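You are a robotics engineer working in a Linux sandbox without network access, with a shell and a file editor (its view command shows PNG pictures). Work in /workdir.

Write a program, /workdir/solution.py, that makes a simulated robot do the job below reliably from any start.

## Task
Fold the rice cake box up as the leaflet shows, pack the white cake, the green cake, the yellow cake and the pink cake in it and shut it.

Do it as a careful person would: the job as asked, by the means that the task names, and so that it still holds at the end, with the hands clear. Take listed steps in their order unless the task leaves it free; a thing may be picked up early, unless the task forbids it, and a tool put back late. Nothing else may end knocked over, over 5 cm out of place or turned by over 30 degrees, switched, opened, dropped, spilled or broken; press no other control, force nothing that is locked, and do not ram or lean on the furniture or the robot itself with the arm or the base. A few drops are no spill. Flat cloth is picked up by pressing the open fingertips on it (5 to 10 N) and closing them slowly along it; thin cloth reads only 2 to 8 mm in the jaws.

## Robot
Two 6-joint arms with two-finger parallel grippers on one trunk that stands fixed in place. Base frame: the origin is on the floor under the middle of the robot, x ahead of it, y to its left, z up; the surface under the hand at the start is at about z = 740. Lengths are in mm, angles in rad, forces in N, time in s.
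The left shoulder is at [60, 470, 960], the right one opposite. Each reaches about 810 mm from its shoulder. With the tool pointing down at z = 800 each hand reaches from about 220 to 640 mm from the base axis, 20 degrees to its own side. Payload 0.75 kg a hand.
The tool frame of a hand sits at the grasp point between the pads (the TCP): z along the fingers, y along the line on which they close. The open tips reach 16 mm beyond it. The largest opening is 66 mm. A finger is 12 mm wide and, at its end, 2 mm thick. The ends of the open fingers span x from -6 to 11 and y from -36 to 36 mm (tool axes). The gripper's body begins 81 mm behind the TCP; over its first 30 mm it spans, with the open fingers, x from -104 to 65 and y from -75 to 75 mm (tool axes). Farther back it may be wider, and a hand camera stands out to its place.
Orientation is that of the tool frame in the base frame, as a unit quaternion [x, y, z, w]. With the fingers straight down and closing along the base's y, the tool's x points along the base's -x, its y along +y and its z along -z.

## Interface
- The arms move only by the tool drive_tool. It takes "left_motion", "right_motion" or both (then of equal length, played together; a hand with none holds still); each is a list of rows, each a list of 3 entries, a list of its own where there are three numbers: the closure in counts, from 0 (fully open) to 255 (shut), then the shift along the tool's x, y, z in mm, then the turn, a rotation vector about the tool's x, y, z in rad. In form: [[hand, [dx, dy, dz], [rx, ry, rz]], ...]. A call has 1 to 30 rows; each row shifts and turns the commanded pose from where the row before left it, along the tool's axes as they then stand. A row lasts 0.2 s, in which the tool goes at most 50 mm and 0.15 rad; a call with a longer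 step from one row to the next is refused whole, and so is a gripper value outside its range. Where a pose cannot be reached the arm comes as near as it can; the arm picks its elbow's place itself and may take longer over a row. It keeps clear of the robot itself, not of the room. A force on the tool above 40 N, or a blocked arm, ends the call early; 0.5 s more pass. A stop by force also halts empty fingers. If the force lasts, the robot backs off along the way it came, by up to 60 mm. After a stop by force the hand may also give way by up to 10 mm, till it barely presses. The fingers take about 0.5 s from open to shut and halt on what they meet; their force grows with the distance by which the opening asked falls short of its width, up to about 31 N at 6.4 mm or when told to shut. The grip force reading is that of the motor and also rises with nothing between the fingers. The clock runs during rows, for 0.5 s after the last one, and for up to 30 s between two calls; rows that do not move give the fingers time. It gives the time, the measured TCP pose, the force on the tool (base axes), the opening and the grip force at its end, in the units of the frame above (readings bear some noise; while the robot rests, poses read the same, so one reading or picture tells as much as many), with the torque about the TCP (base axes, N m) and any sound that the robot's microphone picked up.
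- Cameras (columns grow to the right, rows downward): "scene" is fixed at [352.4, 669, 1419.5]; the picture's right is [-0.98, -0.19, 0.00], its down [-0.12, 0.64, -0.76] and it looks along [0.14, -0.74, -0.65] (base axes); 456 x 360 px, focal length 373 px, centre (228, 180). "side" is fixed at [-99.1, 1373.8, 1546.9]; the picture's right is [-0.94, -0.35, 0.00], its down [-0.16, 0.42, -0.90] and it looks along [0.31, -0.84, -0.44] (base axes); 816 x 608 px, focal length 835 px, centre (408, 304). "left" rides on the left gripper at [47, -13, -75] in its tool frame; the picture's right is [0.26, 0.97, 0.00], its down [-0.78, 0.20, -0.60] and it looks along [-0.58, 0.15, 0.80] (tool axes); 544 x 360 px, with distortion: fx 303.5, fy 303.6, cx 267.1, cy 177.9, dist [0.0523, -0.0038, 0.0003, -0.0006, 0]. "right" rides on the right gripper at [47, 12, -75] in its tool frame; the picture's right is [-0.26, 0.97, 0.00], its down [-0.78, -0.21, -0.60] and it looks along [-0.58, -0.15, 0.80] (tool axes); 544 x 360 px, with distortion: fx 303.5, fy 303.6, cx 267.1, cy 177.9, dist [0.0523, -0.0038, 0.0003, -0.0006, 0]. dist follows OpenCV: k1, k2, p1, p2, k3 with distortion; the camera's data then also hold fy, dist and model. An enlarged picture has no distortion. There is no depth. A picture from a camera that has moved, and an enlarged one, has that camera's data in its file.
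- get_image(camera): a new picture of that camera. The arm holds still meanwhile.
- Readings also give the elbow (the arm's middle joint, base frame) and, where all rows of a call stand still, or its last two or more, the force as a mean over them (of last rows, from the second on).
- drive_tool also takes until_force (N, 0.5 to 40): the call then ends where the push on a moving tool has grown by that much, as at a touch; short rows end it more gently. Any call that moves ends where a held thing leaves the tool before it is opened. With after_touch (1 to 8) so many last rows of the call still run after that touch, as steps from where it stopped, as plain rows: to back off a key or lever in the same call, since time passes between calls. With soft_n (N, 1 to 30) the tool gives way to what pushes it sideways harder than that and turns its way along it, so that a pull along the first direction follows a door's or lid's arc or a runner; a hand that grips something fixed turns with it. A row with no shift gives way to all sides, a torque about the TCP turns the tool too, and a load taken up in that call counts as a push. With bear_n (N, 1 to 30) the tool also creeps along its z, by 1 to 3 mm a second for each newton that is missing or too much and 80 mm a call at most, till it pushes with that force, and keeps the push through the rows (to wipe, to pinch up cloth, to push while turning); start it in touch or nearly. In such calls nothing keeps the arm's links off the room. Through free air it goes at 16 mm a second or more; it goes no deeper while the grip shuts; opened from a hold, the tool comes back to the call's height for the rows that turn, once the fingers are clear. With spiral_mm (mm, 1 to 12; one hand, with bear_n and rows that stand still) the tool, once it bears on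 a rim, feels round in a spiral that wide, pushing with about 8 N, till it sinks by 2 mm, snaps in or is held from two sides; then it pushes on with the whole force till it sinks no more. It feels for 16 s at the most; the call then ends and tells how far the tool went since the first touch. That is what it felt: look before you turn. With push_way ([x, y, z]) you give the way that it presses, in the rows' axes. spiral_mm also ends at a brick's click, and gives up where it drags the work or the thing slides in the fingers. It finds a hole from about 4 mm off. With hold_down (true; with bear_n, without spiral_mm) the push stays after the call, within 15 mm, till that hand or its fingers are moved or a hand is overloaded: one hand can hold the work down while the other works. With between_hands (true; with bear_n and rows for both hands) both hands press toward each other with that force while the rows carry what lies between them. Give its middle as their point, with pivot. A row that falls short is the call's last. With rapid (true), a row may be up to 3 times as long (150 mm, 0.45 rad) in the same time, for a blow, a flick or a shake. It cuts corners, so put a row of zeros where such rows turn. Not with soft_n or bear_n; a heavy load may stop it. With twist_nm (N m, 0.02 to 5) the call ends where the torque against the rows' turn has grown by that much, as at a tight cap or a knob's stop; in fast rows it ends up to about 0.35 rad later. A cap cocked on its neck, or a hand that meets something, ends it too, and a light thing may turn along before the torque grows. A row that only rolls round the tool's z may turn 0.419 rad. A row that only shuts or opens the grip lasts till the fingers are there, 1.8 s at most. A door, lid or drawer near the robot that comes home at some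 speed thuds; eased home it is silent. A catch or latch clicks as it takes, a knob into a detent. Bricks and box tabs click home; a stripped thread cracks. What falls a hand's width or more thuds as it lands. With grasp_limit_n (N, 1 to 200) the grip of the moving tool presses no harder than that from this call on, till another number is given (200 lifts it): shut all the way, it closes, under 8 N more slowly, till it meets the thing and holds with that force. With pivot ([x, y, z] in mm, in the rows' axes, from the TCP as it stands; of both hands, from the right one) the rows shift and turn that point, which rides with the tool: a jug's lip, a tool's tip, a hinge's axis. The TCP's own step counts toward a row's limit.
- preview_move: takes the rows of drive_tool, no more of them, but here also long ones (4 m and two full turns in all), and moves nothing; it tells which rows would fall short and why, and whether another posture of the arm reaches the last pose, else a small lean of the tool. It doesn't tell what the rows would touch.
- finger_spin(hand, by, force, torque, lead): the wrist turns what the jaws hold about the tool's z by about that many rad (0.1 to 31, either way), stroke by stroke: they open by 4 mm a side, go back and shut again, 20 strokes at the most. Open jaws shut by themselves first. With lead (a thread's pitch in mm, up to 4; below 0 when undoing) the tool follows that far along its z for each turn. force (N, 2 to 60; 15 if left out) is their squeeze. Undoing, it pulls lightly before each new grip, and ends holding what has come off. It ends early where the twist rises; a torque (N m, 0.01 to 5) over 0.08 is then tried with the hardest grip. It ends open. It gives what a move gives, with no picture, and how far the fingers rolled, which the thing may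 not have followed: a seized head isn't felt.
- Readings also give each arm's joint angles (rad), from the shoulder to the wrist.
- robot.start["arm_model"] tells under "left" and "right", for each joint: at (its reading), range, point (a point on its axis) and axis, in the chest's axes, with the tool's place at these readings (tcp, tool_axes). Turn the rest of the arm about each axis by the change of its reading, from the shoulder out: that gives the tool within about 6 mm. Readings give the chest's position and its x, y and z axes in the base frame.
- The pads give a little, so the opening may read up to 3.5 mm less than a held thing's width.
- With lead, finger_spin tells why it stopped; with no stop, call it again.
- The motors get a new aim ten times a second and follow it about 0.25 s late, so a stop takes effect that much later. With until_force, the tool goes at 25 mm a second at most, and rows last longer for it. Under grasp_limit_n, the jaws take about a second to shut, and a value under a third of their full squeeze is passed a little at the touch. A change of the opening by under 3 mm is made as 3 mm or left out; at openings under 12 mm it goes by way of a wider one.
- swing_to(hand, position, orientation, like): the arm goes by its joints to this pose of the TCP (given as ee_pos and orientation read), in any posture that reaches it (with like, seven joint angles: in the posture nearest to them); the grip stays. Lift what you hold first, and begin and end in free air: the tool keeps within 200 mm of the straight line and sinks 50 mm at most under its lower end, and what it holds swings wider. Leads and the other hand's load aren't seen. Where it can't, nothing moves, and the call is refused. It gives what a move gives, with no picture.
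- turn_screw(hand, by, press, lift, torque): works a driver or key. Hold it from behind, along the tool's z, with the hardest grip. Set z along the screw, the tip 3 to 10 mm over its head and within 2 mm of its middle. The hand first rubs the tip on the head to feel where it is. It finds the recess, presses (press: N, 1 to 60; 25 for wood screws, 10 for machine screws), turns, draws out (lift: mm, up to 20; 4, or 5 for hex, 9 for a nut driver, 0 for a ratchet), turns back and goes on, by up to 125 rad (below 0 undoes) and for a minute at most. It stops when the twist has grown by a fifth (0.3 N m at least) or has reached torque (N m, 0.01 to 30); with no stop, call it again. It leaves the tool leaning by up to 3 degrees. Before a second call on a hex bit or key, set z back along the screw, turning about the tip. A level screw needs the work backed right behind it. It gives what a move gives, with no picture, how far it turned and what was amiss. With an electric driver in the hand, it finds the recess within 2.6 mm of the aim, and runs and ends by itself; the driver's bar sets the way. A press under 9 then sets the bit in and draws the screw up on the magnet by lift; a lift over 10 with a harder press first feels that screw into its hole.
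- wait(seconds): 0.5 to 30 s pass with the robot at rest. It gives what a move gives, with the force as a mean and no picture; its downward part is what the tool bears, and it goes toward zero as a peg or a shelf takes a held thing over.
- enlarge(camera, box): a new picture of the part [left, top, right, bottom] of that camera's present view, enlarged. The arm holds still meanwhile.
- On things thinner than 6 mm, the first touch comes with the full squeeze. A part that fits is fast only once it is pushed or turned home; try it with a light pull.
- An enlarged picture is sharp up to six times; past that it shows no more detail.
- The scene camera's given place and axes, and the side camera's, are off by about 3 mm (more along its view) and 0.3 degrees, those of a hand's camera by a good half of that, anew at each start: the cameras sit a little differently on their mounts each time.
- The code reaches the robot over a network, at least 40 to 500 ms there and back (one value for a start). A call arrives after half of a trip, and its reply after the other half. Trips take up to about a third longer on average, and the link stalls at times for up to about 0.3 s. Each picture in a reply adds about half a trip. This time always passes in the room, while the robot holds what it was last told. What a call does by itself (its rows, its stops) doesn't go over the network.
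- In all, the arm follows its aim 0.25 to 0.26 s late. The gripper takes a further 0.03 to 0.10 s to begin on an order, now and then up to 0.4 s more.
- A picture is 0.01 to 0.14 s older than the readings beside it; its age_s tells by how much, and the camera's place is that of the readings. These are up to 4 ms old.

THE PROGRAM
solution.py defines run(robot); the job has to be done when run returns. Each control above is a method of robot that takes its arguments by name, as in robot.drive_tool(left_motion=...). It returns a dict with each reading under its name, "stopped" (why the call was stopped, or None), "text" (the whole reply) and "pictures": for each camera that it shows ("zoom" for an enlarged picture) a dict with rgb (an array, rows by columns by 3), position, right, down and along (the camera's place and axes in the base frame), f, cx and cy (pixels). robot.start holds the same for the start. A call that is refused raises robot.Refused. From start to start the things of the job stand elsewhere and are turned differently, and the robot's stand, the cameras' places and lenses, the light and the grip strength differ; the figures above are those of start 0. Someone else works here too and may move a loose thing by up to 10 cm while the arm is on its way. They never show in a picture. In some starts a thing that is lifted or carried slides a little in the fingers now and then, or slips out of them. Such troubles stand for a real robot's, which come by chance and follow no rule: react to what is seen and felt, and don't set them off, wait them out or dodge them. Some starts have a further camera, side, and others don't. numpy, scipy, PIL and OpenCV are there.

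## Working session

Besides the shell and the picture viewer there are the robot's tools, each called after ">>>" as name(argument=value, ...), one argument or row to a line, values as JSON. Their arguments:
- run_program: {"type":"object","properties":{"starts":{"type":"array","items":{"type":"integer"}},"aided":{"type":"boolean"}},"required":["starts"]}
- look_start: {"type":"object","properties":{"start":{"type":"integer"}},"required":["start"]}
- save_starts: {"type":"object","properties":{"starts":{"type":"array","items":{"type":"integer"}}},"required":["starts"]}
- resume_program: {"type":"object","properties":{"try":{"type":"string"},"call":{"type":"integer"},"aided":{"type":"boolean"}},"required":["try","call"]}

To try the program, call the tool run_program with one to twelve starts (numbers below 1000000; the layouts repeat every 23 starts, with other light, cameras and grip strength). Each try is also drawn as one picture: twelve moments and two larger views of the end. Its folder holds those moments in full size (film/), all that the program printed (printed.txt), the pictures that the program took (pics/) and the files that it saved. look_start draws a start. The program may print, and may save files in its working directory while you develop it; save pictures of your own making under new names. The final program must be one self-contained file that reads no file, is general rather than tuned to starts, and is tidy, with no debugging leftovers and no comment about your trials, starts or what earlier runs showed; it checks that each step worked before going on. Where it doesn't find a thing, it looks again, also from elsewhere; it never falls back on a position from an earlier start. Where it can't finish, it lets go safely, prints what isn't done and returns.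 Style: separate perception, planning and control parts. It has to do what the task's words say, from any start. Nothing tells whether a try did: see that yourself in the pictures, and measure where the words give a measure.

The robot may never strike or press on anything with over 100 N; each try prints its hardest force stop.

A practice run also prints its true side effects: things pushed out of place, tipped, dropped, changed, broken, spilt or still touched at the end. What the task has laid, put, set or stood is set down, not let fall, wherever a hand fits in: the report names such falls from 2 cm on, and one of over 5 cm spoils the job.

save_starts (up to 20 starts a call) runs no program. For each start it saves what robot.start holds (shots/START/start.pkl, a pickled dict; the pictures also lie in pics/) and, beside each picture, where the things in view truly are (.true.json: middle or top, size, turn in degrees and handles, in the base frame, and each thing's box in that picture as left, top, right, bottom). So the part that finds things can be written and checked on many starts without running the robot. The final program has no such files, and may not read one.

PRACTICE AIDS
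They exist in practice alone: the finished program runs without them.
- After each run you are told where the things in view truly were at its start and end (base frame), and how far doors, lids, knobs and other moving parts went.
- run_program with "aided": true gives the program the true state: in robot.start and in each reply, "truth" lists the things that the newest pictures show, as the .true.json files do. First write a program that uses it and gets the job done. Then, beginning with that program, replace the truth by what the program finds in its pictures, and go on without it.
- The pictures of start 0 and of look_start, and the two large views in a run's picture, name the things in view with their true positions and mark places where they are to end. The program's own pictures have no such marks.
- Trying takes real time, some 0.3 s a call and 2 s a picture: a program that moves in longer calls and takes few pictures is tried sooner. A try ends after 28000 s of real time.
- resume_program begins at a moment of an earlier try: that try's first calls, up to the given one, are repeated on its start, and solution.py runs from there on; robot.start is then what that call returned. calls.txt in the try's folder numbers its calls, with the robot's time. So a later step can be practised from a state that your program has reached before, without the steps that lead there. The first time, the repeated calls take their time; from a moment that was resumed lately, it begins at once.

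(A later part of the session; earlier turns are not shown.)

>>> resume_program(
  try="054_start0",
  call=171,
  aided=true,
)

```text
start 0: the program ran to its end; ended at 489 s after 212 calls; force stops 1, the hardest at 40 N; side effects: none; picture: runs/068_start0/film.png
truly, at the start (base frame, mm): rice cake box middle [314.0, 114.0, 741.0], turned -113.0 degrees; white cake middle [425.0, -285.0, 767.0], turned 56.0 degrees; rice cake box inside top [315.0, 113.0, 743.0], turned -113.0 degrees; green cake middle [476.0, -204.0, 767.0], turned 64.0 degrees; yellow cake middle [344.0, -234.0, 767.0], turned 52.0 degrees; pink cake middle [395.0, -153.0, 767.0], turned 60.0 degrees; rice cake box back wall middle [412.0, 72.0, 741.0], turned to -0.0 degrees (shut 90.0, open 0.0); rice cake box right side middle [270.0, 12.0, 741.0], turned to 0.0 degrees (shut 90.0, open 0.0); rice cake box right back ear middle [367.0, -30.0, 741.0], turned to 0.0 degrees (shut 90.0, open 0.0); cake board middle [410.0, -219.0, 746.0], turned 58.0 degrees; rice cake box left side middle [357.0, 216.0, 741.0], turned to 0.0 degrees (shut 90.0, open 0.0); rice cake box front wall middle [216.0, 156.0, 741.0], turned to -0.0 degrees (shut 90.0, open 0.0); rice cake box left back ear middle [455.0, 174.0, 741.0], turned to 0.0 degrees (shut 90.0, open 0.0); rice cake box lid middle [504.0, 32.0, 741.0], turned to 0.0 degrees (shut 90.0, open 0.0); rice cake box right front ear middle [171.0, 54.0, 741.0], turned to -0.0 degrees (shut 90.0, open 0.0); rice cake box right lid wing middle [468.0, -62.0, 741.0], turned to 0.0 degrees (shut 90.0, open 0.0)
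truly, at the end (base frame, mm): rice cake box middle [300.0, 198.0, 741.0], turned -107.0 degrees; white cake middle [425.0, -287.0, 767.0], turned 56.0 degrees; rice cake box inside top [301.0, 198.0, 743.0], turned -107.0 degrees; green cake middle [476.0, -206.0, 767.0], turned 64.0 degrees; yellow cake middle [344.0, -236.0, 767.0], turned 52.0 degrees; pink cake middle [395.0, -155.0, 767.0], turned 60.0 degrees; rice cake box right back ear middle [366.0, 61.0, 750.0], turned to 17.3 degrees (shut 90.0, open 0.0); rice cake box right lid wing middle [470.0, 39.0, 742.0], turned to 0.1 degrees (shut 90.0, open 0.0); rice cake box right side middle [266.0, 92.0, 742.0], turned to 0.0 degrees (shut 90.0, open 0.0); rice cake box back wall middle [401.0, 167.0, 742.0], turned to 0.0 degrees (shut 90.0, open 0.0); rice cake box lid middle [498.0, 136.0, 742.0], turned to -0.1 degrees (shut 90.0, open 0.0); rice cake box left back ear middle [428.0, 255.0, 765.0], turned to -7.6 degrees (shut 90.0, open 0.0); rice cake box right front ear middle [164.0, 124.0, 742.0], turned to 0.4 degrees (shut 90.0, open 0.0); rice cake box left side middle [326.0, 283.0, 766.0], turned to 84.1 degrees (shut 90.0, open 0.0); rice cake box lid flap middle [590.0, 108.0, 742.0], turned to 0.0 degrees (shut 90.0, open 0.0); rice cake box left lid wing middle [531.0, 232.0, 742.0], turned to 0.1 degrees (shut 90.0, open 0.0)
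truly, parts that move: rice cake box back wall turns from 90 (shut) to 0 (open) degrees: -0 at the start, -0 to 0.2 on the way, 0 at the end; rice cake box right side turns from 90 (shut) to 0 (open) degrees: 0 at the start, -0.1 to 14 on the way, 0 at the end; rice cake box right back ear turns from 90 (shut) to 0 (open) degrees: 0 at the start, -0.1 to 41.1 on the way, 17.3 at the end; rice cake box left side turns from 90 (shut) to 0 (open) degrees: 0 at the start, 0 to 85.2 on the way, 84.1 at the end; rice cake box front wall turns from 90 (shut) to 0 (open) degrees: -0 at the start, -0 to 0.5 on the way, 0 at the end; rice cake box left back ear turns from 90 (shut) to 0 (open) degrees: 0 at the start, -7.6 to 0 on the way, -7.6 at the end; rice cake box lid turns from 90 (shut) to 0 (open) degrees: 0 at the start, -0.2 to 0 on the way, -0.1 at the end; rice cake box right front ear turns from 90 (shut) to 0 (open) degrees: -0 at the start, -0 to 0.4 on the way, 0.4 at the end
```

```bash
cd /workdir; grep -E "VAR|STOP|>>|Trace|Error" runs/068_start0/log.txt | cut -c1-400
```

```text
186 VAR hit 200 4 23 -4 g59/8=0.4 6:g58/6/F13=11.4 9:g58/6/F14=14.0 12:g55/0/F15=0.0
204 VAR hit 200 5 28 -4 g58/9=0.1 6:g58/8/F19=11.4 9:g57/8/F18=13.6 12:g54/0/F18=0.1
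215 STOP stopped in row 1 (left hand): the force on the tool passed its limit at 40 N (the readings are from after the stop); the commanded pose is now the mea [[-1.0, 1.0, 0.0], [1.0, 0.0, 1.0]]
231 VAR hit 200 3.5 20 -5 g57/2=0.9 6:g55/0/F11=1.0
249 VAR during 200 4 23 -4 g58/8=9.0 6:g58/7/F15=11.8 9:g58/7/F14=14.0 12:g55/0/F14=0.0
265 VAR during 11 9 23 -4 g58/9=7.9 6:g58/9/F17=10.7 9:g47/0/F18=0.1
281 VAR during 200 5 28 -4 g61/18=8.7 6:g59/10/F18=10.4 9:g55/0/F17=0.1
295 VAR hit 3 9 16 -4 g58/4=0.1 6:g47/0/F8=1.1
309 VAR hit 2 9 12 -4 g59/2=1.1 6:g48/0/F4=1.1
352 VAR left 1 {} A/B [83 -105 2.6] [140 -106 0.1] gap 57.1 0:g57/6/F13=4.4 3:g57/6/F12=7.3 6:g57/6/F12=10.0 9:g56/5/F11=12.6 12:g56/5/F11=15.2 15:g56/5/F12=18.0 18:g56/5/F11=20.7 22:g55/6/F11=24.3 26:g55/5/F14=28.3 30:g54/4/F12=31.9
380 VAR left 1 {} A/B [80 -107 3.0] [140 -108 0.3] gap 59.7 0:g58/6/F17=14.9 3:g58/6/F15=18.3 6:g57/4/F12=21.5 9:g56/8/F11=24.7 12:g56/7/F12=27.4 15:g56/6/F11=30.3 18:g56/6/F12=33.2 22:g55/4/F12=37.4 26:g54/6/F12=41.1
```

```bash
cd /workdir
grep -h ">>" runs/054_start7/log.txt | head -4; grep -h -A3 "out of reach" runs/054_start7/calls.txt | head -8 | cut -c1-600; grep -E "stage" <(ls runs/054_start0 runs/054_start1 runs/054_start10) | tr '\n' ' '; cat dev/dryrun.py
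```

```text
5   >> left hand out of reach, approached as far as the arm can: row 24 (row 24: the arm would meet the robot's body; short by 5.0 mm and 0.087 rad)
6   >> left hand out of reach, approached as far as the arm can: row 1 (row 1: the arm would meet the robot's body; short by 5.0 mm and 0.07 rad)
7   >> left hand out of reach, approached as far as the arm can: row 1 (row 1: the arm would meet the robot's body; short by 12.0 mm and 0.087 rad)
10   >> left hand out of reach, approached as far as the arm can: row 1 (row 1: the arm would meet the robot's body; short by 37.0 mm and 0.157 rad)
stage01_c51_t119.3.pkl stage02_c171_t274.4.pkl stage01_c49_t167.6.pkl stage02_c125_t282.5.pkl stage03_c215_t421.1.pkl stage04_c262_t502.3.pkl stage05_c274_t525.9.pkl stage06_c299_t575.8.pkl stage07_c312_t605.9.pkl stage01_c43_t130.8.pkl stage02_c110_t224.3.pkl stage03_c237_t403.4.pkl stage04_c284_t477.7.pkl stage05_c296_t500.7.pkl stage06_c308_t522.3.pkl stage07_c320_t543.0.pkl stage08_c400_t683.4.pkl stage09_c459_t770.6.pkl stage10_c562_t945.2.pkl """kinematic stand-in for the robot: checks the program's logic and the planner"""
from harness import *
from t_perc import truth
import program as P
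class Fake:
    class Refused(Exception): pass
    def __init__(s,st):
        s.start=st;s.r={k:v for k,v in st.items() if k!='pictures'};s.rows=0
        s.arms={h:Arm(st['arm_model'][h],np.array(st['chest position'])) for h in HANDS}
        s.T={h:s.arms[h].forward(np.array(st[h+'_joint angles'])[JOINTS]) for h in HANDS}
    def set(s,h,T,bend=None):
        q0=np.array(s.r[h+'_joint angles'])[JOINTS];q=wrap(s.arms[h].solve(T[:3,3],T[:3,:3],bend or np.sign(q0[4]))[0]);s.T[h]=T
        if bend is None and np.abs(q-q0).max()>.45: log('!! jump',h,np.degrees(q0),np.degrees(q))
        s.r[h+'_joint angles']=np.insert(q,2,0);s.r[h+'_ee_pos']=T[:3,3];s.r[h+'_orientation']=Rotation.from_matrix(T[:3,:3]).as_quat()
    def drive_tool(s,**k):
        for h in HANDS:
            for g,d,r in k.get(h+'_motion',[]):
                s.set(h,s.T[h]@nudge(np.r_[d,r]));s.r[h+'_finger_gap']=49. if k.get('grasp_limit_n')==3 else 66*(1-g/255);s.r[h+'_grip_force']=7.
        n=max(len(k.get(h+'_motion',[])) for h in HANDS);s.r['time_s']+=.2*n+.8;s.r['stopped']=None;s.r['text']='';return dict(s.r)
    def swing_to(s,hand,position,orientation,like):
        s.set(hand,frame(Rotation.from_quat(orientation).as_matrix(),position),np.sign(like[5]));return dict(s.r)
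def mock(job,T):
    def track(pictures,guesses=({},)):
        for n,(a,sp) in guesses[0].items(): job.tracker.assume_angle(n,a,1)
        return True
    job.eyes.track=track;job.eyes.picture=lambda *a,**k:None
    def find(name,pictures,centre,reach,floor_at):
        if job.inside(*centre[:2]): return Cake(*centre[:2],0,743,1)
        t=T[name+' cake'];return Cake(*t['centre'][:2],t['yaw'],752,1)
    job.eyes.find_cake=find
if __name__=='__main__':
    P.Stroke.fold=lambda s,t:t
    os.makedirs('/workdir/t/dry',exist_ok=True);os.chdir('/workdir/t/dry');open('log.txt','w')
    for a in sys.argv[1:]:
        if a.isdigit():
            n=int(a);st=pickle.load(open(f'/workdir/shots/{n}/start.pkl','rb'));T=truth(n);robot=Fake(st);job=S.job=Job(robot)
            pics=list(job.eyes.fixed.values());job.eyes.search(pics,vec(400,100),270,np.arange(-40,90,5))
            for h in HANDS:
                p=Picture(h,st['pictures'][h],job.link.joints(h));job.eyes.track([p]);pics.append(p)
            mock(job,T);job.cakes={c:job.eyes.find_cake(c,0,(0,0),0,0) for c in CAKES}
            job.room.carve(job.eyes.views(pics),job.tracker.frames,list(job.cakes.values()));room_picture(job);job.park(*HANDS)
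            log('tour',[len(job.planner.tour(h,job.eyes.mounts[h],job.hands[h].servo.q,40)) for h in HANDS])
        else:
            job,_=load(glob.glob(f'/workdir/runs/{a}/stage01*')[0]);r=job.link.reading;robot=Fake.__new__(Fake);robot.r=dict(r);robot.arms=job.tracker.arms
            robot.T={h:job.hands[h].servo.command for h in HANDS};job.link.robot=robot
            for h in job.hands.values(): h.sag*=0
            mock(job,{c+' cake':dict(centre=k[:2],yaw=k.yaw) for c,k in job.cakes.items()})
        steps=job.steps();log('#####',a,place_of(job.tracker.box))
        for number,(what,step,_) in list(enumerate(steps))[1:]:
            job.agenda=[task for _,_,task in steps[number:] if task];log('=',what)
            try: step()
            except Failure as e: log('FAIL',e);break
        log('t',robot.r['time_s'])
```

```bash
cd /workdir; wc -l src/*.py dev/*.py; cat src/p1_model.py
```

```text
   323 src/p1_model.py
   471 src/p2_perception.py
   498 src/p3_planning.py
   246 src/p4_control.py
   509 src/p5_job.py
    67 dev/base.py
   132 dev/boxm.py
    36 dev/cal1.py
    32 dev/cal2.py
   307 dev/core.py
    23 dev/dry.py
    53 dev/dryrun.py
   252 dev/exp.py
    23 dev/fric.py
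   126 dev/harness.py
    29 dev/kin.py
    16 dev/mont.py
    13 dev/old_sol050.py
  2047 dev/program.py
   461 dev/steps.py
    25 dev/t_perc.py
    18 dev/t_perc2.py
    15 dev/top.py
  5722 total
"""Folds the rice cake box, packs the four cakes into it and shuts the lid.

Lengths are in mm, forces in N and angles in degrees, except joint angles, which are in rad.
The box frame has u towards the lid, v to the left of that and z up from the table.

Parts: models of the box and the arms, perception, planning, control, and the job itself.
"""
import itertools
import re
from collections import namedtuple
from functools import partial

import cv2
import numpy as np
from scipy import ndimage
from scipy.spatial import cKDTree
from scipy.spatial.transform import Rotation

TABLE = 740.0
HANDS = ("left", "right")
CAKES = ("white", "green", "yellow", "pink")
CAKE_SIZE = (49.0, 49.0, 30.0)
BOARD_THICKNESS = 12.0


class Failure(Exception):
    """A step that cannot be done."""


# ======================================================================================
# Geometry
# ======================================================================================

U, V, UP = np.eye(3)


def vec(*x):
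    return np.array(x, float)


def unit(v):
    return v / (np.linalg.norm(v, axis=-1, keepdims=True) + 1e-12)


def dot(a, b):
    return np.sum(a * b, axis=-1)


def sind(a):
    return np.sin(np.radians(a))


def cosd(a):
    return np.cos(np.radians(a))


def rotation(rotvec):
    return cv2.Rodrigues(np.asarray(rotvec, float))[0]


def rotvec_of(R):
    return Rotation.from_matrix(R).as_rotvec()


def turn(axis, degrees):
    return rotation(axis * np.radians(degrees))


def axes(z, y):
    """The rotation with this z axis and a y axis as near to y as may be."""
    z = unit(z)
    y = unit(y - z * (y @ z))
    return np.column_stack([np.cross(y, z), y, z])


def frame(R, origin):
    T = np.eye(4)
    T[:3, :3], T[:3, 3] = R, origin
    return T


def inverse(T):
    return frame(T[:3, :3].T, -T[:3, :3].T @ T[:3, 3])


def apply(T, points):
    return np.asarray(points, float) @ T[:3, :3].T + T[:3, 3]


def apply_each(frames, points):
    return np.einsum("nij,nj->ni", frames[:, :3, :3], points) + frames[:, :3, 3]


def about(R, centre):
    return frame(R, centre - R @ centre)


def nudge(x):
    """The motion given by a shift and a rotation vector."""
    return frame(rotation(x[3:]), x[:3])


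def twists(R, centre):
    """Twists of unit shifts along, and unit turns about, the axes R through centre."""
    return np.block([[R.T, np.zeros((3, 3))], [np.cross(centre, R.T), R.T]])


def on_table(x, y, heading):
    """The frame, or an array of frames, of a thing that lies on the table."""
    T = np.zeros(np.shape(x) + (4, 4))
    T[..., 0, 0] = T[..., 1, 1] = cosd(heading)
    T[..., 1, 0], T[..., 0, 1] = sind(heading), -sind(heading)
    T[..., 0, 3], T[..., 1, 3], T[..., 2, 3] = x, y, TABLE
    T[..., 2, 2] = T[..., 3, 3] = 1
    return T


def place_of(T):
    """x, y and heading of a frame."""
    return vec(T[0, 3], T[1, 3], np.degrees(np.arctan2(T[1, 0], T[0, 0])))


# ======================================================================================
# Model of the box: rigid panels on hinges
# ======================================================================================

CARD = 3.0
Panel = namedtuple("Panel", "parent pivot axis outline creases")
Edges = namedtuple("Edges", "panel parent point along outward")
Silhouette = namedtuple("Silhouette", "panel local point along across on_table")


def box_panels():
    panels = {}

    def add(name, parent, pivot, axis, outline, creases):
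        panels[name] = Panel(parent, vec(*pivot, CARD / 2), vec(*axis, 0), np.array(outline, float), creases)

    def both_ways(half):
        return half + [(u, -v) for u, v in reversed(half)]

    add("base", None, (0, 0), (1, 0), both_ways([(-81.8, 86.5), (81.5, 86.5)]), (0, 1, 2, 3))
    add("front", "base", (-81.8, 0), (0, 1), both_ways([(-130.8, 88), (-81.8, 88)]), (1, 3))
    add("top", "front", (-130.8, 0), (0, 1), both_ways([(-137.9, 84.5), (-130.8, 84.5)]), (1, 3))
    add("inner", "top", (-137.9, 0), (0, 1), both_ways(
        [(-184.5, 29.5), (-187.5, 31.5), (-187.5, 64), (-184.5, 66), (-184.5, 81.5), (-137.9, 84.5)]), (5,))
    add("back", "base", (81.5, 0), (0, -1), both_ways([(81.5, 87), (130.7, 87)]), (1, 3))
    add("lid", "back", (130.7, 0), (0, -1), both_ways([(130.7, 82.4), (283.5, 82.4)]), (0, 1, 2, 3))
    add("flap", "lid", (283.5, 0), (0, -1), both_ways([(283.5, 77.2), (324.3, 66)]), (3,))
    side = [(-78.2, 86.5), (-78.2, 135.8), (78.2, 135.8), (78.2, 86.5)]
    front_ear = [(-78.2, 89.7), (-138.2, 89.7), (-138.2, 123.8), (-118, 134), (-78.2, 134)]
    back_ear = [(78.2, 89.7), (134.5, 89.7), (134.5, 124), (114.7, 134), (78.2, 134)]
    wing = [(137.3, 82), (139, 90), (144, 98.5), (153, 106.5), (166, 115), (182, 123.6), (260.5, 123.6), (276.5, 82)]
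    for sign, word in ((1, "left"), (-1, "right")):
        mirror, wall = vec(1, sign), word + " side"
        add(wall, "base", (0, sign * 86.5), (sign, 0), side * mirror, (0, 2, 3))
        add(word + " front ear", wall, (-78.2, 0), (0, 1), front_ear * mirror, (4,))
        add(word + " back ear", wall, (78.2, 0), (0, -1), back_ear * mirror, (4,))
        add(word + " wing", "lid", (0, sign * 82), (sign, 0), wing * mirror, (7,))
    return panels


PANELS = box_panels()
NAMES = list(PANELS)
HINGES = NAMES[1:]


def edge_samples(spacing=5.0):
    """Points along the cut edges (parent -1) and along each panel's own crease."""
    rows = []
    for index, panel in enumerate(PANELS.values()):
        starts, ends = panel.outline, np.roll(panel.outline, -1, axis=0)
        winding = np.sign(np.sum(starts[:, 0] * ends[:, 1] - starts[:, 1] * ends[:, 0]))
        for i, (a, b) in enumerate(zip(starts, ends)):
            length, along = np.linalg.norm(b - a), vec(*unit(b - a), 0)
            off_hinge = np.linalg.norm(np.cross(vec(*(a + b) / 2, CARD / 2) - panel.pivot, panel.axis))
            crease = i in panel.creases
            if length < 6 or (crease and (panel.parent is None or off_hinge > 0.1)):
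                continue
            count = max(1, int(length / spacing))
            for j in range(count):
                point = vec(*a, CARD / 2) + along * (1.5 + (length - 3) * (j + 0.5) / count)
                parent = NAMES.index(panel.parent) if crease else -1
                rows.append((index, parent, point, along, winding * np.cross(along, UP)))
    return Edges(*map(np.array, zip(*rows)))


def hangs_on(name, hinge):
    return name == hinge or (name != "base" and hangs_on(PANELS[name].parent, hinge))


EDGES = edge_samples()
MOVED_BY = np.array([[hangs_on(name, hinge) for hinge in HINGES] for name in NAMES], float)


def panel_frames(base, angles):
    """The frame of every panel, in the order of NAMES."""
    frames = {"base": base}
    for name in HINGES:
        panel = PANELS[name]
        frames[name] = frames[panel.parent] @ about(turn(panel.axis, angles.get(name, 0.0)), panel.pivot)
    return np.array(list(frames.values()))


def edge_points(frames):
    return apply_each(frames[EDGES.panel], EDGES.point)


def in_polygon(polygon, points):
    a, b = polygon, np.roll(polygon, -1, axis=0)
    x, y = points[:, :1], points[:, 1:2]
    rise = np.where(np.abs(b[:, 1] - a[:, 1]) < 1e-9, 1e-9, b[:, 1] - a[:, 1])
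    crossings = ((a[:, 1] > y) != (b[:, 1] > y)) & (x < a[:, 0] + (y - a[:, 1]) * (b[:, 0] - a[:, 0]) / rise)
    return crossings.sum(axis=1) % 2 == 1


def face_points(frames, spacing=10):
    """Points all over the box: along its edges and on a grid across its panels."""
    grid = np.mgrid[-190:330:spacing, -135:136:spacing, 3:4].reshape(3, -1).T
    faces = [apply(T, grid[in_polygon(panel.outline, grid)]) for T, panel in zip(frames, PANELS.values())]
    return np.vstack([edge_points(frames), *faces])


def first_hit(frames, eye, points, own):
    """Where each ray from the eye first meets a panel other than its own; 1 is at the point."""
    nearest = np.full(len(points), np.inf)
    for index, panel in enumerate(PANELS.values()):
        to_panel = inverse(frames[index])
        start = apply(to_panel, eye)
        rays = apply(to_panel, points) - start
        t = (CARD / 2 - start[2]) / np.where(np.abs(rays[:, 2]) < 1e-9, 1e-9, rays[:, 2])
        hit = (t > 0) & (own != index) & in_polygon(panel.outline, start[:2] + t[:, None] * rays[:, :2])
        nearest[hit] = np.minimum(nearest[hit], t[hit])
    return nearest


def silhouette(eye, frames):
    """The edge samples that stand out against the table or against a panel well behind them."""
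    R = frames[EDGES.panel, :3, :3]
    point = edge_points(frames)
    along, outward = (np.einsum("nij,nj->ni", R, d) for d in (EDGES.along, EDGES.outward))
    distance = np.linalg.norm(eye - point, axis=1)
    across = unit(np.cross(along, eye - point))
    across *= np.sign(dot(across, outward))[:, None]
    into_parent = np.einsum("nij,nj->ni", frames[EDGES.parent, :3, :3], EDGES.outward)
    cut = EDGES.parent < 0
    folded_away = (dot(into_parent, across) < -0.15) & (dot(outward, across) > 0.15)
    corner = R[:, :, 2] * np.sign(dot(R[:, :, 2], across))[:, None]
    shift = CARD / 2 * np.where(cut[:, None], corner, across)
    point = point + shift
    inside, beside, beyond = (first_hit(frames, eye, point + across * d, EDGES.panel) for d in (-1, 2.5, 6))
    keep = (cut | folded_away) & ((inside - 1) * distance > -5) & ((beside - 1) * distance > 8)
    local = EDGES.point + np.einsum("nji,nj->ni", R, shift)
    free = np.isinf(beside) & np.isinf(beyond)
    return Silhouette(*(a[keep] for a in (EDGES.panel, local, point, along, across, free)))


# ======================================================================================
# Model of the arms
# ======================================================================================

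JOINTS = [0, 1, 3, 4, 5, 6]
TIP = vec(0, 0, 16)
OPEN = 66.0
STAND_LOW, STAND_HIGH = vec(-400, -600, 793), vec(180, 600, 833)
HAND_BALLS = np.array([
    (0, 38, -8, 12), (0, -38, -8, 12), (3, 44, -50, 22), (3, -44, -50, 22), (3, 57, -97, 21), (3, -57, -97, 21),
    (3, 22, -97, 24), (3, -22, -97, 24), (45, 0, -76, 22), (-78, 0, -122, 30), (-6, 0, -145, 34), (0, 0, -200, 36),
], float)


def wrap(angle):
    return (angle + np.pi) % (2 * np.pi) - np.pi


class Arm:
    """Kinematics of one arm: a waist, two links and a spherical wrist."""

    def __init__(self, model, chest):
        self.limits = np.array(model["range"])[JOINTS]
        self.points = np.array(model["point"])[JOINTS] + chest
        self.axes = unit(np.array(model["axis"])[JOINTS])
        self.tool = frame(Rotation.from_matrix(np.array(model["tool_axes"]).T).as_matrix(), model["tcp"] + chest)
        self.tool, self.points, self.axes = self.chain(-np.array(model["at"])[JOINTS])
        self.shoulder, self.sense = self.points[1], np.sign(self.axes[0, 2])
        upper = self.points[2] - self.shoulder
        self.upper, self.crank = np.linalg.norm(upper), np.arctan2(upper[0], upper[2])
        self.fore = np.linalg.norm(self.points[4] - self.points[2])
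        self.hand = np.linalg.norm(self.tool[:3, 3] - self.points[4])

    def chain(self, q):
        """The tool frame, and a point on and the direction of every joint axis."""
        T, points, directions = np.eye(4), [], []
        for point, axis, angle in zip(self.points, self.axes, q):
            points.append(apply(T, point))
            directions.append(T[:3, :3] @ axis)
            T = T @ about(rotation(axis * angle), point)
        return T @ self.tool, np.array(points), np.array(directions)

    def forward(self, q):
        return self.chain(q)[0]

    def solve(self, tcp, R, bend):
        """Joint angles for any array of poses, with the wrist bent one way (+1) or the other (-1).

        Also gives the reach to spare and the middle of the forearm.
        """
        wrist = tcp - R[..., 2] * self.hand - self.shoulder
        distance = np.linalg.norm(wrist, axis=-1)
        waist = np.arctan2(wrist[..., 1], wrist[..., 0])
        line = np.arccos(wrist[..., 2] / distance)
        excess = self.upper ** 2 - self.fore ** 2
        upper = line - np.arccos(np.clip((distance ** 2 + excess) / (2 * self.upper * distance), -1, 1))
        fore = line + np.arccos(np.clip((distance ** 2 - excess) / (2 * self.fore * distance), -1, 1))
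        y = np.stack([-np.sin(waist), np.cos(waist), np.zeros_like(waist)], axis=-1)
        z = np.stack([np.cos(waist) * np.sin(fore), np.sin(waist) * np.sin(fore), np.cos(fore)], axis=-1)
        M = np.stack([np.cross(y, z), y, z], axis=-2) @ R
        roll = np.arctan2(bend * M[..., 1, 2], bend * M[..., 0, 2])
        pitch = bend * np.arccos(np.clip(M[..., 2, 2], -1, 1))
        twist = np.arctan2(bend * M[..., 2, 1], -bend * M[..., 2, 0])
        lift = upper - self.crank
        q = np.stack([self.sense * waist, lift, fore - lift, self.sense * roll, pitch, self.sense * twist], axis=-1)
        return q, self.upper + self.fore - distance, self.shoulder + wrist - z * self.fore / 3
```

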